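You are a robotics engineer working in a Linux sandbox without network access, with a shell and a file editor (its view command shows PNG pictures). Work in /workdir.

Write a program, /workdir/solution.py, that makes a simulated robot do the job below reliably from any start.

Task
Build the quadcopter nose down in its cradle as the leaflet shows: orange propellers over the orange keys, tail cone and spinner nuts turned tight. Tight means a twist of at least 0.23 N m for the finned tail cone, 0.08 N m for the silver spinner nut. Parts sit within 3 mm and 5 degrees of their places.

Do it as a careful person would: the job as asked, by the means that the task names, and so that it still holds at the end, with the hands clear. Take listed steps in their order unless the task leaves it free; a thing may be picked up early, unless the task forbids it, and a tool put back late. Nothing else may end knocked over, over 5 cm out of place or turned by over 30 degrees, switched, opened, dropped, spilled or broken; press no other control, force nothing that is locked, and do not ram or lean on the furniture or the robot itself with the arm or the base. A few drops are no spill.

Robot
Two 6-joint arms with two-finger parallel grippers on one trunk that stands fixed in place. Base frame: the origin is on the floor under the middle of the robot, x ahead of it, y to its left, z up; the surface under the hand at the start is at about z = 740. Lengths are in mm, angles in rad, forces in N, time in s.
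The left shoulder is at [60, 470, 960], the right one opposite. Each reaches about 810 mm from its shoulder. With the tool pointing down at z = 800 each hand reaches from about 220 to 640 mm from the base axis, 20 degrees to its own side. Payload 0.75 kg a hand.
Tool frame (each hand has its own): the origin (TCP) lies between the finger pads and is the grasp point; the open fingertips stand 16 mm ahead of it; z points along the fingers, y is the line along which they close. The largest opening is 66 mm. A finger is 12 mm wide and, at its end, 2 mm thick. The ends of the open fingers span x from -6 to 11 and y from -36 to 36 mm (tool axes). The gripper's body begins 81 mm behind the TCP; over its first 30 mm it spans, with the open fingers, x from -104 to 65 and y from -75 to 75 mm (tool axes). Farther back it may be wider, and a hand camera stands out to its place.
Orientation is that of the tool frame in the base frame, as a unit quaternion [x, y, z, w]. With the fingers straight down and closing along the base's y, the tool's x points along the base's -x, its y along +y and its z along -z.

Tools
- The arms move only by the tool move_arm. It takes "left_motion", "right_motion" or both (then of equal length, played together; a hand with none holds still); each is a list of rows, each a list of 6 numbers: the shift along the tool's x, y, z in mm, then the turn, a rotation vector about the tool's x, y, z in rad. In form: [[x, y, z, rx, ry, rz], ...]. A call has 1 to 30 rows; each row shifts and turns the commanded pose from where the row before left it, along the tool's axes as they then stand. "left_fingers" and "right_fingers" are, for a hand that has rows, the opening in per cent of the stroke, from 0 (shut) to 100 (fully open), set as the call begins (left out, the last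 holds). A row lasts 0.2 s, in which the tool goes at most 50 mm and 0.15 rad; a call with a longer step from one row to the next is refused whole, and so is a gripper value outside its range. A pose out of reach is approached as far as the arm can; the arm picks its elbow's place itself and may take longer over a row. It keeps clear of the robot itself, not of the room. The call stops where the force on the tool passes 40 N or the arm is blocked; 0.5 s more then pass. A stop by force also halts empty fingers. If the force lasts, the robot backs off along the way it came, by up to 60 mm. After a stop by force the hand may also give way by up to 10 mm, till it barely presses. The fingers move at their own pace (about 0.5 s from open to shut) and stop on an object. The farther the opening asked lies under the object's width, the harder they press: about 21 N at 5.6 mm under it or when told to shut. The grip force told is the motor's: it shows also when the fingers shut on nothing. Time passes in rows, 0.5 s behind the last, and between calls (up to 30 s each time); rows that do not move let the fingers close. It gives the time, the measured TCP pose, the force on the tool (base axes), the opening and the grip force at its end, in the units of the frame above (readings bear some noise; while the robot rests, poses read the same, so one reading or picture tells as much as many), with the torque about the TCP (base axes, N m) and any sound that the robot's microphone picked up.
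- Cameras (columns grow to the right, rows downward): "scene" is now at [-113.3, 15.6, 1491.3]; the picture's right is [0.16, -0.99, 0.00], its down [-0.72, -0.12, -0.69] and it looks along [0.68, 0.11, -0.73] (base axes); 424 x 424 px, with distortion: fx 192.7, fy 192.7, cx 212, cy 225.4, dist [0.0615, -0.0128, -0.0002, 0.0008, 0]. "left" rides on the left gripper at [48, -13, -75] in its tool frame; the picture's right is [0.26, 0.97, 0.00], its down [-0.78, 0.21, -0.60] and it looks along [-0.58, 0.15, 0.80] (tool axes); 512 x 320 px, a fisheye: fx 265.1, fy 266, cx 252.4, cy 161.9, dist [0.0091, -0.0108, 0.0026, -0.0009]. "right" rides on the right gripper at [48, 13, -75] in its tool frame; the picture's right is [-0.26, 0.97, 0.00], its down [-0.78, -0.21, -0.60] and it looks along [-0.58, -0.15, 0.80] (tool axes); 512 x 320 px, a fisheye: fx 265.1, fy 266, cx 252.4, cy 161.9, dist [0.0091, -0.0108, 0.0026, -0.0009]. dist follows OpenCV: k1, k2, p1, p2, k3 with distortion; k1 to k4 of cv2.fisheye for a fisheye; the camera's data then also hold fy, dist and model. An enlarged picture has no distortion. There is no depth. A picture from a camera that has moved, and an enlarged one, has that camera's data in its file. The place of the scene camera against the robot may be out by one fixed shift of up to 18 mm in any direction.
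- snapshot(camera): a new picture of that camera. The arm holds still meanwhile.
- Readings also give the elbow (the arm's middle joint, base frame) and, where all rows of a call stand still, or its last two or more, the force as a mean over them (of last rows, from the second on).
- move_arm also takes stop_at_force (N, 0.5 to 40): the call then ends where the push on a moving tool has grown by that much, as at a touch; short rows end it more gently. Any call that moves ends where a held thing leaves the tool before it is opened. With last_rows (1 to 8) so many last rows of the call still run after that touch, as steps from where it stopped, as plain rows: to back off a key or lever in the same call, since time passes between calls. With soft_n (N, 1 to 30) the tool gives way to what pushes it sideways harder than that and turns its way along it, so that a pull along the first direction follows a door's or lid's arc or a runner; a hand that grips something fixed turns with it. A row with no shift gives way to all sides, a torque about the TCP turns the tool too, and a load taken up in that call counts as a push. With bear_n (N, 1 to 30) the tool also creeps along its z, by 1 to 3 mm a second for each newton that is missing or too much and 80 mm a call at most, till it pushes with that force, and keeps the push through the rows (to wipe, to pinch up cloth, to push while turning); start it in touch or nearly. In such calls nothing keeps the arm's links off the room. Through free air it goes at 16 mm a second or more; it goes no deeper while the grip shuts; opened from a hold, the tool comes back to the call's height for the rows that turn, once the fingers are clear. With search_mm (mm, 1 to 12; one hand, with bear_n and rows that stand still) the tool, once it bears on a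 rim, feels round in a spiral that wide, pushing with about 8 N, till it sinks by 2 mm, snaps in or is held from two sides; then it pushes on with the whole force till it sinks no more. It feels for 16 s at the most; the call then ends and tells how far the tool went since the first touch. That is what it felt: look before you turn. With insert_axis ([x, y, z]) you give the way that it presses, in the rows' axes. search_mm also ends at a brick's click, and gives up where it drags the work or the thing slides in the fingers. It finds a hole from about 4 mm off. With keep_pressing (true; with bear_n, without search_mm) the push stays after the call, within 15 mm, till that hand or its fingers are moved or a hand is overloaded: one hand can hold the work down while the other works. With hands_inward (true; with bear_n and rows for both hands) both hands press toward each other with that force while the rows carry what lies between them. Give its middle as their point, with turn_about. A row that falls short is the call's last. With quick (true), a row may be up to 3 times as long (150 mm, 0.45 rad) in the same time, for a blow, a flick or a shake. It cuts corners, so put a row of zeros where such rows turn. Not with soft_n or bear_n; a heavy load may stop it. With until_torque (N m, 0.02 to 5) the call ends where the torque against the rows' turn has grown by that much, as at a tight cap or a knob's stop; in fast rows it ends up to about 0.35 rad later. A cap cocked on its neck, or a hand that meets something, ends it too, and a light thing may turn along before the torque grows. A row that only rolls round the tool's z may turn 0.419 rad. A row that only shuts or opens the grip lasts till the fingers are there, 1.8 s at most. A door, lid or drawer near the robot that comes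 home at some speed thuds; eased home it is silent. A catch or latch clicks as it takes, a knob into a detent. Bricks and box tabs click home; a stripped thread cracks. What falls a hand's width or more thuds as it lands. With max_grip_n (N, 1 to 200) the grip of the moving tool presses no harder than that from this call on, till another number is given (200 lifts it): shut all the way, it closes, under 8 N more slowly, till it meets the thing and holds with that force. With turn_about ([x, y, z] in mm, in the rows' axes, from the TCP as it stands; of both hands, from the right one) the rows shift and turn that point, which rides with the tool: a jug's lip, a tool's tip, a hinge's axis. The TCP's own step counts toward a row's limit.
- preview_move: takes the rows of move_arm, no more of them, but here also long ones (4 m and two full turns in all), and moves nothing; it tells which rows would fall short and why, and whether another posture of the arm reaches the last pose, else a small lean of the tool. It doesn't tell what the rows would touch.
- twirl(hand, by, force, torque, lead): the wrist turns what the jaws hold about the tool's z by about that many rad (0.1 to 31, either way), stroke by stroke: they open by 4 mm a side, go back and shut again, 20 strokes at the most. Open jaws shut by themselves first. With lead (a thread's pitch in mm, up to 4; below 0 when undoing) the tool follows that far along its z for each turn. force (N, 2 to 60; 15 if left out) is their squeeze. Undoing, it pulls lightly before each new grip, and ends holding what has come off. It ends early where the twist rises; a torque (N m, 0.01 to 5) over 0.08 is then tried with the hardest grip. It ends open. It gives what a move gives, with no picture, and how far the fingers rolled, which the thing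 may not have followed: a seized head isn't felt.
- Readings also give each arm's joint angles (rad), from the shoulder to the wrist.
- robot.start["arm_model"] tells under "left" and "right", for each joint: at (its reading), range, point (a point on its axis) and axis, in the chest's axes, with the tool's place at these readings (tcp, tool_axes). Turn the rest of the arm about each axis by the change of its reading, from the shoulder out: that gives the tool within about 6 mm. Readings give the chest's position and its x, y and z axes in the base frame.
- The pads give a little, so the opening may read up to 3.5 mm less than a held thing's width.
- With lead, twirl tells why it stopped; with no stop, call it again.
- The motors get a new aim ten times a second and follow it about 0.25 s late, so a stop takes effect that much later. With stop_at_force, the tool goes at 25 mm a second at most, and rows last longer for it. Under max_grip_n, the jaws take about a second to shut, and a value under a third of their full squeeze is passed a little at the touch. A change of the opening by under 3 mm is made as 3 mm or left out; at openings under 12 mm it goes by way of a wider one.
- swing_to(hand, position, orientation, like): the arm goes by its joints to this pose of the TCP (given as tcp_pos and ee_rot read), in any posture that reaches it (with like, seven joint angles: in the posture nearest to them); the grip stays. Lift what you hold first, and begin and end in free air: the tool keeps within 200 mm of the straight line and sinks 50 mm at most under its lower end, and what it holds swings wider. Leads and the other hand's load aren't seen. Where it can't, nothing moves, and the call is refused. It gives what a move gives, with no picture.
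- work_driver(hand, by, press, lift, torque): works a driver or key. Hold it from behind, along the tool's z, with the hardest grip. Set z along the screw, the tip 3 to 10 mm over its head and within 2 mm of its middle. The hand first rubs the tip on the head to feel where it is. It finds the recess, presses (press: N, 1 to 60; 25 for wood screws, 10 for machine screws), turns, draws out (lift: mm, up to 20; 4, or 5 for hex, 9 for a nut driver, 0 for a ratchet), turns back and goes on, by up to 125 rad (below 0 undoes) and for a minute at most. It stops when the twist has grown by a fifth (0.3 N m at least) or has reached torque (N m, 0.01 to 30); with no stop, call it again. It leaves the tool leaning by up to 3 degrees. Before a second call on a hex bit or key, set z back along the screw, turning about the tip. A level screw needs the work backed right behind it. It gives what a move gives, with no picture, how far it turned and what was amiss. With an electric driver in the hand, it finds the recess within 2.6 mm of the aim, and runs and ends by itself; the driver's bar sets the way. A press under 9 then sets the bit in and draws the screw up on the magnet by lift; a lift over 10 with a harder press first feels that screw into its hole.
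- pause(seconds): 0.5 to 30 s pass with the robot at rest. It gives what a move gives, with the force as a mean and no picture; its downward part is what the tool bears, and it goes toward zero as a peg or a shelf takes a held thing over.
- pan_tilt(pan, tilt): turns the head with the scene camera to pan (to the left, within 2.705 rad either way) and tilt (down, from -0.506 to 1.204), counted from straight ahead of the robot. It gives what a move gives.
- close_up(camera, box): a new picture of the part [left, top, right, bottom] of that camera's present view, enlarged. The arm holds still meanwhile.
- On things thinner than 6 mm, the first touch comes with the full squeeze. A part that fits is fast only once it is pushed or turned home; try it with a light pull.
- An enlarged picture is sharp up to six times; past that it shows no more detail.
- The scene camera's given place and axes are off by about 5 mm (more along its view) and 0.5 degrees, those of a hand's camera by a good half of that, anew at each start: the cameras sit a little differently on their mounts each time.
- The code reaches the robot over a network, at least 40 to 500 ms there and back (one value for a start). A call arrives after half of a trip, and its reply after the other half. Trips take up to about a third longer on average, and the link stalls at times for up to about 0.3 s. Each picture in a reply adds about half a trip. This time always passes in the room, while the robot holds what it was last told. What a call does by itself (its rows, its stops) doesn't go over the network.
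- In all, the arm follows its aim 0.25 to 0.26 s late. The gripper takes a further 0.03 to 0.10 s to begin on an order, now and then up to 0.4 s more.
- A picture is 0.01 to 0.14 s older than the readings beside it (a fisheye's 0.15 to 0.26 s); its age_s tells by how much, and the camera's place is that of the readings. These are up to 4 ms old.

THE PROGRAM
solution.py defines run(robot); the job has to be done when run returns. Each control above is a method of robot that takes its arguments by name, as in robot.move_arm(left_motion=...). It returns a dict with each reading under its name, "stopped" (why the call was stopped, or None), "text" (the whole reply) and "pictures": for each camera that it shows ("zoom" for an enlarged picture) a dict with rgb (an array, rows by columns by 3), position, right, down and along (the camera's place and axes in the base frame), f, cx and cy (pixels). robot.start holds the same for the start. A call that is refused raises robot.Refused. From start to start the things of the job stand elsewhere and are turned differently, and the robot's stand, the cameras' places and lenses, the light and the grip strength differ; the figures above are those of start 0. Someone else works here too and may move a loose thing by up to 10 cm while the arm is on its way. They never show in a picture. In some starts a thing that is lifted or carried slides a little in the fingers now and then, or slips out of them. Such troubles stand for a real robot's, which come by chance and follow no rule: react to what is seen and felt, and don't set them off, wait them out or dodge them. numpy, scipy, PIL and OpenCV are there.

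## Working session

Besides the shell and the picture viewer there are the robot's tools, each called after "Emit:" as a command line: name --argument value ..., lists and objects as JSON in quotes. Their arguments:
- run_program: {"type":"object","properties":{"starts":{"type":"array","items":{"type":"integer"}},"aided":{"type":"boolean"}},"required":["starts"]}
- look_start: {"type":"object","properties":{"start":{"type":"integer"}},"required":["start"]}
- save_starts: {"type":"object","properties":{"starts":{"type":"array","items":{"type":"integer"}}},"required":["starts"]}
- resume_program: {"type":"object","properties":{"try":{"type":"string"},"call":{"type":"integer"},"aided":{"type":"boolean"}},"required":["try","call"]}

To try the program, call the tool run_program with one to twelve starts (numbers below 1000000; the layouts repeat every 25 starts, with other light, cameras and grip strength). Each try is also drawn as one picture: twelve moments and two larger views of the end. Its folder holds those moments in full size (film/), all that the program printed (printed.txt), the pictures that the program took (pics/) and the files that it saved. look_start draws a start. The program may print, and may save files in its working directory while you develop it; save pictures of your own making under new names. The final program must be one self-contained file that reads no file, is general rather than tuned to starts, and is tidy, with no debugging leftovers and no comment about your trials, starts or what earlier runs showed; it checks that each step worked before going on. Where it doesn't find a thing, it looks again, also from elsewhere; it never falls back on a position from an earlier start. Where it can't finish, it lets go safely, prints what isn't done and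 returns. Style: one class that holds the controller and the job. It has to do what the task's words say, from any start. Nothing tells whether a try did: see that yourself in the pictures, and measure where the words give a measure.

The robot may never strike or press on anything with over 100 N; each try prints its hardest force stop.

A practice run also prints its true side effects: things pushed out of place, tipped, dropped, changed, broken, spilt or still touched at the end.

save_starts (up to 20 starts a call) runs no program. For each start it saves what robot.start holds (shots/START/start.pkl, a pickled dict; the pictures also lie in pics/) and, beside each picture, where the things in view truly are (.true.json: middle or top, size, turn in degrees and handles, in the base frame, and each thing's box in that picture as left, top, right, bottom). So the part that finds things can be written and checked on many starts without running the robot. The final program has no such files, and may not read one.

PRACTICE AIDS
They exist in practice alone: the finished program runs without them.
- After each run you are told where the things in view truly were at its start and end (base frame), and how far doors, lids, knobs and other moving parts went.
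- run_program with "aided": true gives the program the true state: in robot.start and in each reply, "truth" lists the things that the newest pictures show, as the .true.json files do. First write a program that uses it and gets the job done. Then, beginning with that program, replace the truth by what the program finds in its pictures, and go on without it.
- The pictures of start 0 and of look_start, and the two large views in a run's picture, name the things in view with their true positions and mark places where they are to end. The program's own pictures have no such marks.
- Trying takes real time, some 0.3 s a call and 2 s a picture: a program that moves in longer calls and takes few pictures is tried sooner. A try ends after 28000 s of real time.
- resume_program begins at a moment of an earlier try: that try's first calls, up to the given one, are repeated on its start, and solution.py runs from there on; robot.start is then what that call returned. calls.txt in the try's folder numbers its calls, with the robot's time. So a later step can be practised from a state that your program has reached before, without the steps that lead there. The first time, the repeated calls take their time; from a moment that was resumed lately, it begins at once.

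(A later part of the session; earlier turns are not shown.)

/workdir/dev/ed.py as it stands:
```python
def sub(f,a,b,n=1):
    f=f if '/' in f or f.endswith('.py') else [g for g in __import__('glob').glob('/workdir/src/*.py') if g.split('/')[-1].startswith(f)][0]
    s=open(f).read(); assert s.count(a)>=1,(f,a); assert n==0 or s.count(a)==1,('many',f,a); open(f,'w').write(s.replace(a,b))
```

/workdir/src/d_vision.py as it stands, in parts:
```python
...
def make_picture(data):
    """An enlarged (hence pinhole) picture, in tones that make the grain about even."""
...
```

```bash
cd /workdir; grep -h " scan \|SETBACK" runs/053_start*/log.txt | cut -c1-400; cat src/l_job.py src/k_screw.py
```

```text
    # ---- the job

    def add_seat(self, kind, on, T):
        self.seats.append(SimpleNamespace(number=len(self.seats), kind=kind, on=on, pose=T, part=None, done=False))
        return self.seats[-1]

    def lay_out(self):
        """The seats of all parts, each on the one that bears it. The fuselage's keys lie along its x."""
        body = self.add_seat("fuselage", None, shift(0, 0, 184.3))
        for k in range(4):
            wing = self.add_seat("wing", body, pose(rz(k * np.pi / 2)) @ shift(105.1, 0, 0))
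            self.add_seat("white propeller" if k % 2 else "orange propeller", wing, shift(0, 0, 18.1))
            self.add_seat("nut", wing, shift(0, 0, 24.9))
        for kind, z in (("pack", -70), ("controller", -8), ("cone", 0)):
            self.add_seat(kind, body, shift(0, 0, z))

    def remoteness(self, seat):
        return min(np.linalg.norm(self.seat_pose(seat)[:3, 3] - shoulder(hand)) for hand in HANDS)

    def next_seat(self):
        """In the leaflet's order; within a step the farthest first, while nothing stands before it."""
        return min((seat for seat in self.seats if not seat.done), default=None,
                   key=lambda seat: (STEPS[seat.kind], seat.part is None, -self.remoteness(seat)))

    def ghost(self, seat):
        return shape_of(*KINDS[seat.kind].model), self.seat_pose(seat)

    def prospects(self, thing, *seats):
        """The obstacles among which the part will lie when its step has come and those seats are taken, too."""
        step_number = STEPS[thing.kind]
        return self.obstacles(but=[thing, *(each for each in self.lying() if STEPS[each.kind] < step_number)],
                              ghosts=[self.ghost(seat) for seat in self.seats
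                                      if seat.part is None and (STEPS[seat.kind] < step_number or seat in seats)])

    def choose(self, seat):
        """The part for the seat: the one in hand, else the one that the growing craft would bar most."""
        parts = [thing for thing in self.named(seat.kind) if not thing.fitted]
        if not parts:
            raise Setback(f"no {seat.kind} is found")
        for thing in filter(self.holder, parts):
            return thing
        costs = np.array([self.pick_costs(thing, fine=0).min() for thing in parts])
        if np.isinf(costs.min()):
            return self.uncover(parts, seat)
        if seat.kind == "wing":
            wings = [each for each in self.seats if each.kind == "wing"]
            later = np.array([self.pick_costs(thing, self.prospects(thing, *wings)).min() for thing in parts])
            costs -= 2 * (later - costs.clip(0, 20)).clip(0, 5)
        return parts[(costs + self.rng.uniform(0, 0.1 + 1.5 * self.setbacks, len(parts))).argmin()]

    def uncover(self, parts, seat):
        """Moves away a neighbour that keeps the hands from one of the parts, and gives that part."""
        for thing, neighbour in sorted(itertools.product(parts, self.lying()),
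                                       key=lambda pair: np.linalg.norm(self.middle(pair[0]) - self.middle(pair[1])))[:10]:
            if (neighbour is not thing and np.isfinite(self.pick_costs(neighbour).min())
                    and np.isfinite(self.pick_costs(thing, self.obstacles(but=[thing, neighbour])).min())):
                self.move_aside(neighbour, self.prospects(neighbour, seat))
                return thing
        return self.rng.choice(parts)

    def clear_site(self, seat, chosen):
        """Moves away the parts that lie in the seat's way, or that no hand would get at under the craft."""
        shape, T = self.ghost(seat)
        for thing in self.lying():
            if thing is not chosen and thing.moves < 3:
                obstacles = self.prospects(thing, seat)
                later = self.pick_costs(thing, obstacles).min()
                in_way = room(shape, T[None], gather([(thing.shape, self.where(thing))]), 8)[0] < 8
                if in_way or later > 4 and later > self.pick_costs(thing, fine=0).min() + 2.5:
                    thing.moves += 1
                    self.move_aside(thing, obstacles)

    def install(self, seat):
        for arm in self.arms:
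            if arm.held and (arm.held.kind != seat.kind or seat.part):
                self.move_aside(arm.held, self.prospects(arm.held, seat))
        if seat.part is None:
            thing = self.choose(seat)
            if STEPS[seat.kind] <= STEPS["wing"] and not self.holder(thing):
                self.clear_site(seat, thing)
            self.fit(thing, seat)
        {"cone": self.screw_cone, "nut": self.screw_nut}.get(seat.kind, self.secure)(seat)
        seat.done = True

    def forget(self, thing):
        """Gives a part up for lost; it will be sought, first where it was."""
        self.hint = self.middle(thing)
        self.attach(thing, None)
        self.things.remove(thing)

    def note_loss(self, arm):
        """The hand has lost its part. If that was over its seat, it may be in it."""
        thing, seat = arm.held, self.next_seat()
        arm.held = None
        if seat and seat.kind == thing.kind and seat.part is None:
            stand = self.standing(thing, seat)
            if stand.off < 12 and stand.height < KINDS[seat.kind].stroke + LIFT + 30:
                return self.take_seat(thing, seat)
        self.forget(thing)

    def withdraw(self, arm):
        """Takes the hand out of whatever it was doing."""
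        arm.way = []
        for _ in range(3):
            if arm.held and arm.opening < arm.grip_width - 3:
                self.note_loss(arm)
            if arm.held is None and arm.squeeze > 5:
                self.set_fingers(arm, min(arm.opening + SPARE, STROKE))
            if self.clearance(arm, self.joints(arm)[None], self.obstacles(arm), 8, arm.opening, self.load(arm)) < 8:
                with contextlib.suppress(Setback):
                    self.lift(arm) if arm.held else self.back_off(arm, 30)

    def recover(self):
        """After a setback: clears the hands, and makes sure anew of where everything is."""
        arms = sorted(self.arms, key=lambda arm: arm.held is not None)
        for arm in arms:
            self.withdraw(arm)
        for arm in arms:
            if arm.held is None:
                self.park(arm)
            elif self.check_hold(arm) is False and not self.look(arm.camera, arm.held, slack=9 * self.slip(arm)):
                if not self.look(self.scene, arm.held, slack=9 * self.slip(arm)) and arm.grip_width < 6:
                    self.note_loss(arm)
        for thing in self.lying():
            if self.look(self.scene, thing, slack=spread(3, 6)) is False:
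                thing.sure = False
        if any(map(self.missing, PARTS)):
            self.scan_table()
        self.take_stock()

    def look_over(self):
        """Sees that the cone and the nuts, which hold all else, are still down; those that are not are to be done again."""
        for arm in self.arms:
            self.park(arm)
        for seat in self.seats:
            if KINDS[seat.kind].pitch:
                self.shaken(seat.part)
                if self.look(self.scene, seat.part) is False:
                    seat.done = self.gauge(seat).height < 2.5

    def attempt(self, task):
        """Does a task, anew after setbacks."""
        self.setbacks = 0
        while self.setbacks < 10 and self.patience:
            try:
                if self.setbacks and self.seats:
                    self.recover()
                return task()
            except Exception as error:
                print(f"Setback: {error}.")
                self.troubled(error)  # DEV
                self.setbacks, self.patience = self.setbacks + 1, self.patience - 1
        raise Setback("too many setbacks")

    def troubled(self, error):   # DEV
        pass   # DEV

    def advance(self):
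        if seat := self.next_seat():
            self.say('SEAT', seat.number, seat.kind, self.seat_pose(seat)[:3, 3])  # DEV
            self.install(seat)
        if self.next_seat() is None:
            self.look_over()

    def leave(self):
        """Puts down what the hands hold, and takes them clear."""
        for _, arm in itertools.product(range(3), self.arms):
                self.withdraw(arm)
                if arm.held:
                    self.move_aside(arm.held, self.obstacles(but=[arm.held]))
                self.park(arm)

    def build(self):
        try:
            self.attempt(self.get_ready)
            self.lay_out()
            for _ in range(3 * len(self.seats)):
                if not all(seat.done for seat in self.seats):
                    self.attempt(self.advance)
        except Setback as error:
            print(f"Giving up: {error}.")
        self.leave()
        undone = [seat.kind for seat in self.seats if not seat.done] if self.seats else ["the whole craft"]
        print(f"Not done: {', '.join(undone)}." if undone else "The quadcopter is built.")


def run(robot):
    Builder(robot).build()

    # ---- turning

    def swing(self, arm, T, track, start, end, wait=0, drift=0 * Z, **options):
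        """Swings the tool round the axis of T from one heading of a track to another, after `wait` rows for the fingers."""
        shares = np.r_[np.zeros(wait), eased(np.linalg.norm(gap(track(start), track(end))[3:]) / 0.12)]
        tools = pose(p=np.outer(shares, drift)) @ T @ track(start + (end - start) * shares)
        path = inverse(arm.hand, tools @ inv(arm.pose))
        if (np.isinf(self.strain(arm, path, GIVE + 0.03)).any()
                or np.abs(np.diff(path, axis=0, prepend=[self.joints(arm)])).max() > 1):
            raise Setback(f"the {arm.hand} arm does not reach")
        return self.follow(arm, path, **options)

    @staticmethod
    def thread_left(seat):
        """By how much the part has yet to be turned till it is home."""
        return 2 * np.pi * KINDS[seat.kind].drop / KINDS[seat.kind].pitch - seat.turned

    def first_turn(self, arm, seat):
        """Starts the held part on its thread."""
        self.park(self.other(arm))
        T, headings = self.seat_pose(seat), np.arange(0, -0.75, -0.1)
        grasp = inv(T) @ self.where(arm)
        costs = self.hold_costs(arm, T @ pose(rz(headings)) @ grasp, round(arm.grip_width), 0, self.obstacles(but=[arm.held]))
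        end = headings[max((np.maximum.accumulate(costs[1:]) < 5).sum(), int(np.isfinite(costs[1])))]
        self.swing(arm, T @ shift(0, 0, end * KINDS[seat.kind].pitch / (2 * np.pi) - 0.7), about_z(grasp), 0, end, free=False)

    def twist_cone(self, seat):
        """Grips the cone between its fins and turns it on. Tells whether it stayed behind the hand, as a tight one does."""
        thing, grasps, lead = seat.part, grasps_of("cone"), KINDS["cone"].pitch / (2 * np.pi)
        left = max(self.thread_left(seat), 0)
        angles = np.arange(0, left + 0.45, 0.13)[:16]
        holds = self.options(thing, self.where(thing) @ pose(rz(-angles)), self.obstacles(but=[thing]), 0, 15)
        costs = np.maximum.accumulate(holds, axis=1) + np.where(grasps.costs < LOOSE, grasps.costs, np.inf)
        worth = (5 * angles - 20 * (angles < 0.2))[:, None, None] - costs - self.rng.uniform(0, self.setbacks, costs.shape)
        if np.isinf(worth.max()):
            raise Setback("no hand can turn the cone")
        side, last, turn, number = np.unravel_index(worth.argmax(), worth.shape)
        arm, angle, behind = self.arms[side], 0, 0
        self.park(self.other(arm))
        self.grip(arm, thing, turn, number)
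        self.shaken(thing)
        self.look(arm.camera, thing, self.base(seat))
        T, before = self.seat_pose(seat), self.where(thing)
        grasp = inv(T) @ self.where(arm)
        while angle < angles[last] and behind < 0.06:
            by = min(max(left - 0.17 - angle, 0.05), angles[last] - angle + 0.01)
            self.swing(arm, T @ shift(0, 0, -lead * min(angle + by, left)), about_z(grasp), -angle, -angle - by, free=False)
            angle += by
            thing.pose = thing.pose @ pose(rz(-by), (0, 0, -lead * by))
            self.loosen(thing, spread(0.3, (0.3, 0.3, 2 + 10 * by)))
            self.shaken(self.base(seat))
            if not self.look(arm.camera, thing, slack=spread(1, (1, 1, 10))):
                break
            behind = wrap(angle + gap(before, self.where(thing))[5])
            self.say(f'   twist {57.3 * angle:.1f} behind {57.3 * behind:.1f}', self.last[arm.hand + '_wrist_torque'], arm.opening)  # DEV
        self.set_fingers(arm, STROKE)
        self.back_off(arm)
        return behind >= 0.06

    def screw_cone(self, seat):
        """Turns the cone till it stops, and sees that it is down and has come to the end of its thread."""
        stopped = False
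        for tried in range(10):
            height = self.gauge(seat, 0.3).height
            seat.turned = -gap(self.seat_pose(seat), self.where(seat.part))[5]
            if stopped and height < 2 and self.thread_left(seat) < 0.1 * tried:
                return
            if height > KINDS["cone"].drop + 2:
                self.press(seat)
            else:
                stopped = self.twist_cone(seat)
        raise Setback("the cone does not get tight")

    def ease(self, arm, tools, obstacles):
        """How well, from 0 to 1, the arm can take its open fingers through each of these successive poses."""
        q = inverse(arm.hand, tools)
        eases = (np.isfinite(self.strain(arm, q)) * (np.abs(np.gradient(q, axis=0)).max(1) < 0.25)
                 * np.interp(q[:, 2] - arm.errors[2] - STRETCHED, (0, 0.01, 0.12, 0.3), (0, 0.15, 0.6, 1)))
        spare = self.clearance(arm, q[eases > 0], obstacles, 8, NUT_OPENING)
        eases[eases > 0] *= np.interp(spare, (1, 3, 8), (0, 0.15, 1)) ** (1 + 0.2 * self.setbacks)
        return eases

    def best_arc(self, seat, but=(), ghosts=()):
        """The hand, the track and the range of headings that turn a nut best in one stroke, what that is worth,
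        and a heading in that range at which the hand can come and go."""
        T, best, pace = self.seat_pose(seat, 1), SimpleNamespace(worth=0), np.radians(2.5)
        obstacles = self.obstacles(but=[*but, *(each.part for each in self.seats if each.on is seat.on)], ghosts=ghosts)
        lengths = np.arange(64)
        runs = (np.arange(144)[:, None] + lengths) % 144

        @functools.cache
        def all_round(side, tilt, roll):
            return self.ease(self.arms[side], T @ nut_grasps(pace * np.arange(144), tilt, roll), obstacles)

        for (tilt, rock, roll), (side, arm) in itertools.product(NUT_HOLDS, enumerate(self.arms)):
            if (rock or roll) and best.worth > 0.3:
                break
            turns = pace * lengths + np.radians(2 * roll) * np.cos(np.radians(tilt))
            gains = (np.maximum(turns - NUT_SLACK, turns / 20) * (1 - abs(tilt) / 190) * (1 - abs(rock) / 70 - roll / 30)
                     * self.rng.uniform(0.9 ** self.setbacks, 1) * (lengths > 1))
            last, middle, first = eases = [all_round(side, tilt + k * rock, -k * roll) for k in (-1, 0, 1)]
            hopes = gains * np.min([np.minimum.accumulate(np.max(eases, 0)[runs], 1), last[runs[:, 0 * lengths]],
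                                    middle[runs[:, lengths // 2]], first[runs]], axis=0)
            for end, length in zip(*np.unravel_index(np.argsort(-hopes, axis=None)[:8], hopes.shape)):
                if hopes[end, length] <= best.worth:
                    break
                headings = pace * np.arange(end, end + length + 1)
                track = nut_track(headings[0], pace * length, tilt, rock, roll)
                worth = gains[length] * self.ease(arm, T @ track(headings), obstacles).min()
                backed = inverse(arm.hand, T @ track(headings) @ shift(0, 0, -28))
                spare, strain = self.clearance(arm, backed, obstacles, 14, NUT_OPENING), self.strain(arm, backed)
                merits = np.where(spare > 1, spare - 3 * strain, -np.inf)
                if worth > best.worth and np.isfinite(merits.max()):
                    best = SimpleNamespace(worth=worth, arm=arm, track=track, start=headings[-1], end=headings[0],
                                           gate=headings[merits.argmax()])
                    best.hold = tilt, rock, roll  # DEV
        return best

    def spin_costs(self, thing, seat):
        """What each way round of the part costs later on: the cone's fins may leave little room at the farthest nut."""
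        part = KINDS[seat.kind]
        if seat.kind != "cone":
            return np.zeros(len(part.spins))
        nut = max((each for each in self.seats if each.kind == "nut"), key=self.remoteness)
        poses = self.seat_pose(seat) @ part.spins[:len(part.spins) // len(part.turns)]
        costs = np.array([0.4 / max(self.best_arc(nut, [thing], [(thing.shape, T)]).worth, 0.03) for T in poses])
        self.say('spin costs', costs)  # DEV
        return np.tile(costs - costs.min(), len(part.turns))

    def nut_axis(self, seat):
        """Where the nut should stand by the count of its turns."""
        return self.seat_pose(seat, KINDS["nut"].pitch / (2 * np.pi) * max(self.thread_left(seat), 0))

    def wind_back(self, seat, arc, length):
        """Takes the open fingers back round the nut, to begin a stroke of at most that length; gives where it may end."""
        arm, nut, wing, headings = arc.arm, seat.part, self.base(seat), np.linspace(arc.end, arc.start, 30)
        elbows = inverse(arm.hand, self.nut_axis(seat) @ arc.track(headings))[:, 2] - arm.errors[2]
        headings = headings[elbows > STRETCHED - 0.03]
        if len(headings) < 10:
            raise Setback(f"the {arm.hand} arm does not reach")
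        start = min(headings[0] + length, headings[-1])
        self.swing(arm, self.nut_axis(seat), arc.track, arc.heading, start, 2, opening=NUT_OPENING)
        arc.heading = start
        if len(arc.rises) % 3 == 0:
            self.reset(nut, wing, inv(self.where(wing)) @ self.nut_axis(seat), spread((0.2, 0.2, 0.7), (1, 1, 0.1)))
            self.shaken(wing)
            if [self.look(arm.camera, each) for each in (wing, nut)] == [False, False]:
                raise Setback("the nut is not seen on its motor")
        self.settle(arm, self.nut_axis(seat) @ arc.track(start), (PAD_X, 0, 13), 1.6)
        return headings[0]

    def stroke(self, seat, arc, length, opening=0, marks=1):
        """Makes one stroke with the fingers shut, or with that opening; it also draws the craft to the middle of its play.

        Gives the twist about the nut's axis that the wrist feels at so many marks on the way."""
        arm, end = arc.arm, self.wind_back(seat, arc, length)
        T, before, twists = self.nut_axis(seat), self.where(arm), []
        drift = (np.clip((self.ideal_pose(seat) - self.seat_pose(seat))[:3, 3] / 2, -1.5, 1.5) - 0.5 * Z) / marks
        for k, mark in enumerate(np.linspace(arc.heading, end, marks + 1)[1:]):
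            reply = self.swing(arm, pose(p=k * drift - 0.7 * Z) @ T, arc.track, arc.heading, mark, 3 * (k == 0), drift,
                               opening=opening, free=False)
            arc.heading, lever = mark, (self.where(arm) - T)[:3, 3] / 1000
            twists.append((reply[arm.hand + "_wrist_torque"] + np.cross(lever, reply[arm.hand + "_ft_force"]))[2])
            self.say(f'   {"stroke" if marks == 1 else "mark"} {57.3 * self.thread_left(seat):.0f}', (self.where(arm) - T @ arc.track(mark))[:3, 3], arm.opening, reply[arm.hand + '_wrist_torque'], self.spied('nut', self.middle(seat.part)), f'twist {twists[-1]:.2f}', reply[arm.hand + '_ft_force'])  # DEV
        arc.rises.append((self.where(arm) - T @ arc.track(end))[2, 3])
        if min(arc.rises[-2:]) > 6:
            raise Setback(f"the {arm.hand} hand is kept from the nut")
        if not opening:
            if not 11.5 < arm.opening < 18:
                raise Setback("the fingers missed the nut")
            turn = np.angle(complex(*before[:2, 1]) / complex(*self.where(arm)[:2, 1]))
            seat.turned += max(turn - NUT_SLACK / 2 * (turn < 0.4), 0.05)
        return twists

    def feel_nut(self, seat, arc):
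        """The twist that the nut takes. The fingers slide round a tight one, and it bears most before they pass a corner;
        strokes with open fingers show what the joints' friction adds to the reading."""
        idle = np.mean([self.stroke(seat, arc, 0.9, NUT_OPENING, 4) for _ in range(2)], axis=0)
        twists = np.mean([self.stroke(seat, arc, 0.9, 0, 4) for _ in range(3)], axis=0) - idle
        self.say('feel', twists, 'idle', idle)  # DEV
        return twists.max()

    def twist_nut(self, seat):
        """Runs the nut down its thread and on, by a turn at most. Tells whether it was felt to be tight."""
        arc = self.best_arc(seat)
        if not arc.worth:
            raise Setback("no hand can turn the nut")
        arm, arc.heading, arc.rises = arc.arm, arc.gate, [0] * 3
        self.say('arc', arm.hand, arc.hold, np.degrees([arc.start, arc.end, arc.gate]), np.degrees(seat.turned), arc.worth)  # DEV
        self.park(self.other(arm))
        self.reach(arm, self.nut_axis(seat) @ arc.track(arc.gate) @ shift(0, 0, -28), NUT_OPENING)
        self.look(arm.camera, self.base(seat), seat.part)
        self.slide(arm, self.nut_axis(seat) @ arc.track(arc.gate))
        goal, twists, felt, tight = min(self.thread_left(seat), 0) - 2 * np.pi, [], 0, False
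        while not tight and self.thread_left(seat) > goal:
            twists += self.stroke(seat, arc, max(self.thread_left(seat) - 1, 0.9))
            self.setbacks *= len(twists) != 8
            harder = min(twists[-2:]) > np.median(twists) + 0.06
            if len(twists) > felt + 3 and self.thread_left(seat) < (5 * np.pi if harder else -0.3):
                felt, tight = len(twists), self.feel_nut(seat, arc) >= NUT_TWIST
        self.swing(arm, self.nut_axis(seat), arc.track, arc.heading, arc.gate, 2, opening=NUT_OPENING)
        self.back_off(arm, 28)
        return tight

    def screw_nut(self, seat):
        """Turns the nut till it is seen to be down and felt to be tight, or has stayed behind the fingers for three turns.

        Its height keeps the count of its turns right."""
        part, tight = KINDS["nut"], False
        for _ in range(10):
            height = self.gauge(seat, 0.25).height
            if height < 1.5 and (tight or self.thread_left(seat) < -6 * np.pi):
                return
            seen = 2 * np.pi * (part.drop + 0.4 - height) / part.pitch
            seat.turned = np.clip(seat.turned, seen - 2 * np.pi, np.inf if height < 1.5 else seen + np.pi)
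            tight = self.twist_nut(seat)
        raise Setback("the nut does not get tight")

    def spied(self, *details):   # DEV
        pass   # DEVgrep: runs/053_start*/log.txt: No such file or directory
```

```bash
cd /workdir/dev; export OPENBLAS_NUM_THREADS=1; cat > /tmp/e.py <<'E'
from ed import sub
sub('f_s','''        picture = make_picture(dict(data, rgb=np.minimum(data["rgb"] * camera.gains, 255 * camera.gains.min())))
''','''        rgb = np.minimum(data["rgb"] * camera.gains, 255 * camera.gains.min())
        picture = make_picture(dict(data, rgb=rgb.round().astype(np.uint8)))
''')
E
PYTHONPATH=. python3 /tmp/e.py; sed -n '/^def white_balance/,/^def make_pic/p' ../src/d_vision.py
```

```text
def white_balance(lens):
    """The gains that take the colour cast out of a camera, from a plain picture of the beige table."""
    spots = np.mgrid[250:700:10, -450:450:10, TABLE:TABLE + 1].reshape(3, -1).T
    pixels = lens_pixels(lens, apply(inv(told_pose(lens)), spots)).astype(int)
    pixels = pixels[((pixels >= 0) & (pixels < lens["rgb"].shape[1::-1])).all(1)]
    if len(pixels) < 200:
        return np.ones(3, np.float32)
    logs = np.log(cv2.blur(lens["rgb"], (5, 5))[tuple(pixels.T[::-1])] + np.float32(6))
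    logs = logs[logs.mean(1) > np.median(logs.mean(1)) - 0.3]
    warm = logs[:, 0] - logs[:, 2]
    return np.exp(BEIGE - np.median((logs - logs.mean(1, keepdims=True))[warm >= np.median(warm)], 0))


def make_picture(data):
```

Emit:
run_program --starts '[121,1057]'

```text
start 121: the program ran to its end; ended at 135 s after 81 calls; force stops 0; side effects: none; picture: runs/057_start121/film.png
truly, at the start (base frame, mm): keyed fuselage middle [616.0, -189.0, 832.0], turned -89.0 degrees; green slim pack middle [401.0, -197.0, 776.0], turned -35.0 degrees; round controller middle [576.0, -85.0, 753.0], turned 68.0 degrees; motor wing middle [456.0, 401.0, 757.0], turned -93.0 degrees; orange propeller middle [486.0, -191.0, 761.0], turned -69.0 degrees; motor wing middle [644.0, 187.0, 775.0], turned -102.0 degrees; white propeller middle [487.0, -298.0, 761.0], turned -69.0 degrees; motor wing middle [614.0, 453.0, 778.0], turned -133.0 degrees; orange propeller middle [536.0, -190.0, 761.0], turned -69.0 degrees; motor wing middle [505.0, 195.0, 775.0], turned 123.0 degrees; white propeller middle [537.0, -297.0, 761.0], turned -69.0 degrees; finned tail cone middle [681.0, -350.0, 779.0], turned -124.0 degrees; silver spinner nut middle [365.0, -419.0, 749.0], turned 48.0 degrees; silver spinner nut middle [478.0, -429.0, 749.0], turned 135.0 degrees; silver spinner nut middle [423.0, -97.0, 749.0], turned -41.0 degrees; silver spinner nut middle [435.0, -13.0, 749.0], turned 52.0 degrees
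truly, at the end (base frame, mm): keyed fuselage middle [616.0, -189.0, 832.0], turned -89.0 degrees; green slim pack middle [401.0, -197.0, 776.0], turned -35.0 degrees; round controller middle [576.0, -85.0, 753.0], turned 68.0 degrees; motor wing middle [456.0, 401.0, 757.0], turned -93.0 degrees; orange propeller middle [486.0, -191.0, 761.0], turned -69.0 degrees; motor wing middle [644.0, 187.0, 775.0], turned -102.0 degrees; white propeller middle [487.0, -298.0, 761.0], turned -69.0 degrees; motor wing middle [614.0, 453.0, 778.0], turned -133.0 degrees; orange propeller middle [536.0, -190.0, 761.0], turned -69.0 degrees; motor wing middle [505.0, 195.0, 775.0], turned 123.0 degrees; white propeller middle [537.0, -297.0, 761.0], turned -69.0 degrees; finned tail cone middle [681.0, -350.0, 779.0], turned -124.0 degrees; silver spinner nut middle [365.0, -419.0, 749.0], turned 48.0 degrees; silver spinner nut middle [478.0, -429.0, 749.0], turned 135.0 degrees; silver spinner nut middle [423.0, -97.0, 749.0], turned -41.0 degrees; silver spinner nut middle [397.0, 61.0, 749.0], turned 92.0 degrees
[]

start 1057: the program ran to its end; ended at 159 s after 83 calls; force stops 0; side effects: none; picture: runs/057_start1057/film.png
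truly, at the start (base frame, mm): keyed fuselage middle [510.0, -288.0, 832.0], turned -89.0 degrees; green slim pack middle [365.0, -508.0, 773.0], turned 50.0 degrees; round controller middle [392.0, -197.0, 753.0], turned -162.0 degrees; motor wing middle [442.0, 243.0, 758.0], turned -17.0 degrees; orange propeller middle [380.0, -291.0, 761.0], turned -69.0 degrees; motor wing middle [535.0, 174.0, 777.0], turned -86.0 degrees; white propeller middle [382.0, -398.0, 761.0], turned -69.0 degrees; motor wing middle [431.0, 77.0, 775.0], turned -149.0 degrees; orange propeller middle [430.0, -290.0, 761.0], turned -69.0 degrees; motor wing middle [293.0, 18.0, 775.0], turned -140.0 degrees; white propeller middle [432.0, -397.0, 761.0], turned -69.0 degrees; finned tail cone middle [541.0, -124.0, 775.0], turned 163.0 degrees; silver spinner nut middle [274.0, -315.0, 755.0], turned -108.0 degrees; silver spinner nut middle [295.0, -385.0, 755.0], turned -150.0 degrees; silver spinner nut middle [261.0, -131.0, 749.0], turned 110.0 degrees; silver spinner nut middle [443.0, -547.0, 749.0], turned 51.0 degrees
truly, at the end (base frame, mm): keyed fuselage middle [510.0, -288.0, 832.0], turned -89.0 degrees; green slim pack middle [365.0, -508.0, 773.0], turned 50.0 degrees; round controller middle [392.0, -197.0, 753.0], turned -162.0 degrees; motor wing middle [442.0, 243.0, 758.0], turned -17.0 degrees; orange propeller middle [380.0, -291.0, 761.0], turned -69.0 degrees; motor wing middle [535.0, 174.0, 777.0], turned -86.0 degrees; white propeller middle [382.0, -398.0, 761.0], turned -69.0 degrees; motor wing middle [431.0, 77.0, 775.0], turned -149.0 degrees; orange propeller middle [430.0, -290.0, 761.0], turned -69.0 degrees; motor wing middle [293.0, 18.0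, 775.0], turned -140.0 degrees; white propeller middle [432.0, -397.0, 761.0], turned -69.0 degrees; finned tail cone middle [541.0, -124.0, 775.0], turned 163.0 degrees; silver spinner nut middle [274.0, -315.0, 755.0], turned -108.0 degrees; silver spinner nut middle [295.0, -385.0, 755.0], turned -150.0 degrees; silver spinner nut middle [261.0, -131.0, 749.0], turned 110.0 degrees; silver spinner nut middle [443.0, -547.0, 749.0], turned 51.0 degrees
[]
```

```bash
cd /workdir; grep -h " scan \|SETBACK" runs/057_start*/log.txt | cut -c1-400
```

```text
[8s cpu22 c19]   scan 1 leaf 0.89 crad 0.93 rack 0.80 tray 0.85 bin 0.86 spoo 0.85 fuse 0.88 pack 0.85 cont 0.85 cone 0.80 wing 0.83 wing 0.82 wing 0.81 wing 0.75 oran 0.96 oran 0.96 whit 0.97 whit 0.96 nut 0.78 nut 0.73 nut 0.71 nut 0.68
[121s cpu27 c54]   scan 19 nut 0.59
[138s cpu30 c70]   scan 31 nut 0.67
[143s cpu32 c74]   scan 34 ~nut 0.48
[143s cpu33 c76]   scan 35 nut 0.58
[155s cpu34 c81]   scan 38 nut 0.57
[7s cpu24 c16]   scan 1 leaf 0.83 crad 0.90 rack 0.80 tray 0.82 bin 0.87 spoo 0.75 fuse 0.57 pack 0.82 cont 0.81 cone 0.85 wing 0.83 wing 0.81 wing 0.79 wing 0.71 oran 0.97 oran 0.97 whit 0.98 whit 0.98 nut 0.78 nut 0.73 nut 0.73 nut 0.71
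[108s cpu29 c58]   scan 24 nut 0.64
[125s cpu32 c73]   scan 34 nut 0.54
[132s cpu34 c79]   scan 38 nut 0.60
```

```bash
cd /workdir; export OPENBLAS_NUM_THREADS=1; python3 dev/build.py /workdir/solution.py; wc solution.py; grep -n "DEV\|self.say\|self.last" solution.py; cat src/_head.py; cat src/g_move.py | grep -v "# DEV"
```

```text
unused defs ['__init__']
unused names ['_']
unused attrs []
missing self. set()
undefined {'Builder', 'error'}
2808 lines; longest 130 False
  2807  18520 154582 solution.py
"""Builds a quadcopter, nose down, in its cradle.

The parts are found and followed by fitting models of their shapes to the edges in the cameras' pictures. Each one is
picked up, passed to the other hand if need be, and fitted under the eyes of both hands; then its seat is checked, and
the cone and the nuts are turned tight. A step that does not work out is a setback: the hands withdraw, all parts are
looked at anew, and the step is planned again.

Lengths are in mm and angles in rad, unless said otherwise; a pose is a 4 x 4 matrix.
"""
import contextlib
import functools
import itertools
from types import SimpleNamespace

import cv2
import numpy as np
from scipy.sparse.csgraph import dijkstra
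from scipy.spatial import ConvexHull
from scipy.spatial.distance import cdist
from scipy.spatial.transform import Rotation

COLOURS = (None, "dark", "black", "cream", "steel", "orange", "white", "green", "blue", "gold", "tray")
    # ---- moving

    def call(self, name, **arguments):
        reply = getattr(self.robot, name)(**arguments)
        self.take_readings(reply)
        return reply

    def aims(self, arm, q):
        """The joint angles that the robot has to be told for these true ones, but for friction."""
        read = q - self.error_slopes(arm, q) @ arm.errors
        return read - SAG * weight_torques(arm.hand, read)

    def anchor(self, arm, lost=False):
        """Makes the commanded pose a known one, where the arm stands."""
        q = self.aims(arm, self.joints(arm))
        T = forward(arm.hand, q)
        try:
            self.call("swing_to", hand=arm.hand, position=T[:3, 3].tolist(),
                      orientation=Rotation.from_matrix(T[:3, :3]).as_quat().tolist(), like=np.insert(q, 2, 0).tolist())
        except self.robot.Refused:
            T = T if lost else arm.command
        arm.command = T

    def send(self, arm, aims, opening=None, **options):
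        """Takes the commanded pose through these poses, one to a row."""
        rows = []
        for T in aims:
            for left in range(int(stride(gap(arm.command, T)) / 46) + 1, 0, -1):
                rows.append(gap(arm.command, T) / left)
                arm.command = arm.command @ step(rows[-1])
        if opening is not None:
            options[arm.hand + "_fingers"] = float(np.clip(100 * opening / STROKE, 0, 100))
        for first in range(0, len(rows), 30):
            motion = {arm.hand + "_motion": np.round(rows[first:first + 30], 9).tolist()}
            reply = self.call("move_arm", **motion, **options)
            if reply["stopped"]:
                self.anchor(arm, lost=True)
                raise Setback(f"the {arm.hand} arm was stopped: {reply['stopped']}")
        return reply

    def follow(self, arm, path, opening=None, free=True, **options):
        """Moves through true joint angles, one to a row, and aims beyond them by the joints' sag and friction.

        In free air it learns how far each joint's aim has to lead, either way, from the miss that shows at the tool."""
        path = np.array(path)
        ways = np.clip(np.diff(path, axis=0, prepend=[self.joints(arm)]) / 0.0006, -1, 1)
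        shares = np.stack([1 - ways, 1 + ways], 1) / 2
        aims = self.aims(arm, path) + (shares * arm.leads).sum(1)
        reply = self.send(arm, forward(arm.hand, aims), opening, **options)
        J = jacobian(arm.hand, path[-1], self.where(arm)[:3, 3]) * np.repeat((1, 200), 3)[:, None]
        miss = np.linalg.solve(J.T @ J + 40 ** 2 * np.eye(6), J.T @ J @ (path[-1] - self.joints(arm)))
        if free and np.abs(miss).max() > 0.02:
            self.anchor(arm)
            arm.leads -= arm.leads.mean(0) / 2
        elif free and aims[-1, 2] > STRETCHED:
            arm.leads += miss * (0.1 + 0.25 * shares[-1] * np.abs(ways[-1]))
            half = np.clip((arm.leads[1] - arm.leads[0]) / 2, 0.5 * FRICTION, 1.6 * FRICTION)
            arm.leads = np.clip(0.97 * arm.leads.mean(0), -0.012, 0.012) + [-half, half]
        return reply

    def nudge(self, arm, by, rows=2):
        """Shifts the aim by a vector of the base frame; rows that do not turn keep the tool best on its line."""
        self.send(arm, [pose(p=by * k / rows) @ arm.command for k in range(1, rows + 1)])

    def set_fingers(self, arm, opening, **options):
        return self.call("move_arm", **{arm.hand + "_motion": [[0] * 6],
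                                        arm.hand + "_fingers": float(np.clip(100 * opening / STROKE, 0, 100))}, **options)

    @staticmethod
    def strain(arm, q, give=0.0):
        """A cost for postures near the joints' limits; beyond them by more than `give` it is infinite."""
        read = q - arm.errors[:6]
        spare = np.minimum(read - LOWEST, HIGHEST - read)
        cost = np.clip(1 - spare / 0.3, 0, 1) ** 2 @ (1, 1, 2.5, 1, 1, 1) + np.abs(q) @ (0, 0, 0, 0.15, 0, 0.08)
        return np.where(spare.min(-1) > -give, cost, np.inf)

    def obstacles(self, arm=None, but=(), ghosts=()):
        """The skins of the things, but for some, and of the ghosts.

        For an arm, its load does not count, but the other arm does, also along the way that this has yet to go."""
        bodies = [(thing.shape, self.where(thing)) for thing in self.things if thing not in [*but, arm and arm.held]]
        for q in (None, *self.other(arm).way) if arm else ():
            bodies += self.bodies(self.other(arm), q)
        return gather([*bodies, *ghosts, (shape_of(stand_model), np.eye(4))])

    def margin(self, arm):
        """The clearance for free moves, which is wider while the arm's errors are little known."""
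        J = self.slopes(arm)[:3]
        return 14 + 2.5 * np.sqrt(np.linalg.eigvalsh(J @ self.P @ J.T)[-1])

    @staticmethod
    def clearance(arm, q, obstacles, enough, opening, load=None, floor=TABLE):
        """How far the gripper, the forearm and the load (shape, pose in the hand) stay from table and obstacles."""
        T, points, axes = chain(arm.hand, q)
        forearm = pose(np.stack([axes[:, 1], np.cross(SIDE[arm.hand] * axes[:, 3], axes[:, 1]),
                                 SIDE[arm.hand] * axes[:, 3]], 2), points[:, 2])
        bodies = [(fingers_shape(round(max(opening, 0))), T), (shape_of(palm_model, SIDE[arm.hand]), T),
                  (shape_of(link_model, 290, 38), forearm)] + ([(load[0], T @ load[1])] if load else [])
        bracket = apply(inv(forearm) @ T, (-88, 0, -135))
        out = np.where((bracket[:, 2] < 290) & (np.hypot(bracket[:, 0], bracket[:, 1]) < 80), -1.0, enough)
        for shape, poses in bodies:
            out = np.minimum(out, (poses[:, 2, :3] @ shape.corners.T).min(1) + poses[:, 2, 3] - floor)
        for shape, poses in bodies:
            out[out > 0] = np.minimum(out[out > 0], room(shape, poses[out > 0], obstacles, enough))
        return out

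    def apart(self, arm, q, postures, first=0):
        """Whether the robot, which goes by the angles that it is told, takes the arm to be clear of the other one's
        bodies, from the `first` on, in all those postures."""
        other = self.other(arm)
        bodies = [body for each in postures for body in self.bodies(other, self.aims(other, each))[first:]]
        return self.clearance(arm, self.aims(arm, q), gather(bodies), 22, STROKE, floor=0) >= 22

    @staticmethod
    def load(arm):
        return arm.held and (arm.held.shape, arm.held.pose)

    def route(self, arm, goal, opening, care):
        """A clear path of joint angles to the goal, by a road map whose roads are checked as they are needed."""
        obstacles, margin = self.obstacles(arm), care * self.margin(arm)
        clear = functools.partial(self.clearance, arm, obstacles=obstacles, enough=margin, opening=opening,
                                  load=self.load(arm))
        ends = np.array([self.joints(arm), goal])
        end_poses, end_room = forward(arm.hand, ends), clear(ends)

        def snag(a, b):
            q = np.linspace(a, b, 4 + int(np.abs(b - a) @ (600, 600, 450, 200, 200, 110) / 14))
            away = cdist(forward(arm.hand, q)[:, :3, 3], end_poses[:, :3, 3])
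            needed = np.minimum(margin, (np.minimum(end_room, margin) - 1.5 + 0.08 * away).min(1))
            for first in (2, 0, 1, 3):
                if (lack := needed[first::4] - clear(q[first::4])).max() > 0:
                    return q[first::4][lack.argmax()]
            return None

        if np.isinf(self.strain(arm, goal, GIVE)):
            return None
        if snag(*ends) is None:
            return ends
        raised = [shift(0, 0, up) @ T @ shift(0, 0, -back) for T in end_poses
                  for up, back in itertools.product((0, 40, 90, 160, 240), (0, 50, 110))]
        raised += [shift(*aside, up) @ T for T in end_poses for up, far in ((0, 45), (10, 100), (170, 100))
                   for aside in circle(far, 0, 8)[:, :2]]
        drawn_in = [q - (outward, back, -back / 2, 0, 0, 0) for q in ends
                    for outward, back in itertools.product((0.25, 0.6), (0, 0.35, 0.7))]
        between = ends[0] + self.rng.uniform(0, 1, (90, 1)) * (ends[1] - ends[0])
        stops = np.vstack([inverse(arm.hand, np.array(raised)), drawn_in,
                           between + self.rng.normal(size=(90, 6)) * 0.3 - (0.1, 0.3, 0.2, 0, 0, 0)])
        stops = stops[np.isfinite(self.strain(arm, stops))]
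        stops = np.vstack([ends, stops[clear(stops) >= min(margin, end_room.min() + 5)]])
        scale, checked = np.array([3, 3, 2, 1, 1, 0.7]), set()
        spans = cdist(stops * scale, stops * scale) + 1e-6
        lengths = spans ** 1.1 + 0.25
        for _ in range(round(100 / care)):
            before, way = dijkstra(lengths, indices=1, return_predecessors=True)[1], [0]
            while way[-1] > 1 or len(way) == 1:
                way.append(before[way[-1]])
            if way[-1] < 0:
                return None
            for a, b in zip(way, way[1:]):
                if (a, b) not in checked and (q := snag(stops[a], stops[b])) is not None:
                    squares = np.square((stops - q) * scale).sum(1)[:, None]
                    along = (squares - squares.T + spans ** 2) / (2 * spans)
                    passing = squares - along ** 2 + (along - along.clip(0, spans)) ** 2
                    lengths += 0.5 * np.exp(-passing / 0.15) * (lengths > 0)      # roads that pass near by are suspect
                    lengths[a, b] = lengths[b, a] = 0
                    break
                checked.add((a, b))
            else:
                return stops[way]
        return None

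    def travel(self, arm, goal, opening=None, care=1.0):
        """Goes to a posture through free air, gently at the ends and corners. Tells whether there was a way."""
        corners = self.route(arm, goal, max(arm.opening, opening or 0), care)
        if corners is None:
            return False
        path = []
        for a, b in zip(corners, corners[1:]):
            poses = forward(arm.hand, np.linspace(a, b, 9))
            length = max(sum(stride(gap(A, B)) for A, B in zip(poses, poses[1:])), 230 * np.abs(b - a).max())
            path.extend(a + (b - a) * eased(length / 38)[:, None])
        self.follow(arm, path, opening)
        return True

    def slide(self, arm, T, speed=8.0, **options):
        """Takes the tool straight to a pose, by so many mm a row."""
        start = self.where(arm)
        v = gap(start, T)
        shares = np.linspace(0, 1, 2 + int(stride(v) / speed))[1:]
        path = inverse(arm.hand, np.array([start @ step(v * share) for share in shares]) @ inv(arm.pose))
        if np.linalg.norm(v[3:]) > 0.45 or np.isinf(self.strain(arm, path, GIVE + 0.03)).any():
            raise Setback(f"the {arm.hand} arm does not reach")
        return self.follow(arm, path, **options)

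    def settle(self, arm, T, point, within):
        """Corrects the tool's pose till a point that rides with it stands, seen from above, where T puts it.

        Shoulder and elbow move in jerks, so small corrections are left to the other joints."""
        for left in range(3, -1, -1):
            q, now = self.joints(arm), self.where(arm)
            miss = np.r_[apply(T, point) - apply(now, point), rlog(T[:3, :3] @ now[:3, :3].T)]
            if np.hypot(*miss[:2]) < within and abs(miss[2]) < 1.2 + within and np.linalg.norm(miss[3:]) < 0.015 + 0.007 * within:
                return True
            weights = 1 / np.array([0.1, 0.1, 0.6, 0.008, 0.008, 0.008])
            J, best = jacobian(arm.hand, q, apply(now, point)) * weights[:, None], np.inf
            for moving in ([0, 3, 4, 5], [0, 1, 3, 4, 5], [0, 2, 3, 4, 5], [0, 1, 2, 3, 4, 5]):
                A = J[:, moving]
                turn = np.linalg.solve(A.T @ A + 1e4 * np.eye(len(moving)), A.T @ (miss * weights))
                cost = np.sum((A @ turn - miss * weights) ** 2) + 2.5 * len(moving)
                if cost < best:
                    best, change = cost, np.eye(6)[:, moving] @ turn
            if left:
                self.follow(arm, [q + change])
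        return False

    def park(self, arm):
        rest = inverse(arm.hand, aim((270, -430 * SIDE[arm.hand], 1120), (0.25, 0, -1), -X))
        if np.abs(self.joints(arm) - rest).max() > 0.15 and not any(self.travel(arm, rest, care=care) for care in CARES):
            raise Setback(f"the {arm.hand} arm finds no way to its rest")
```

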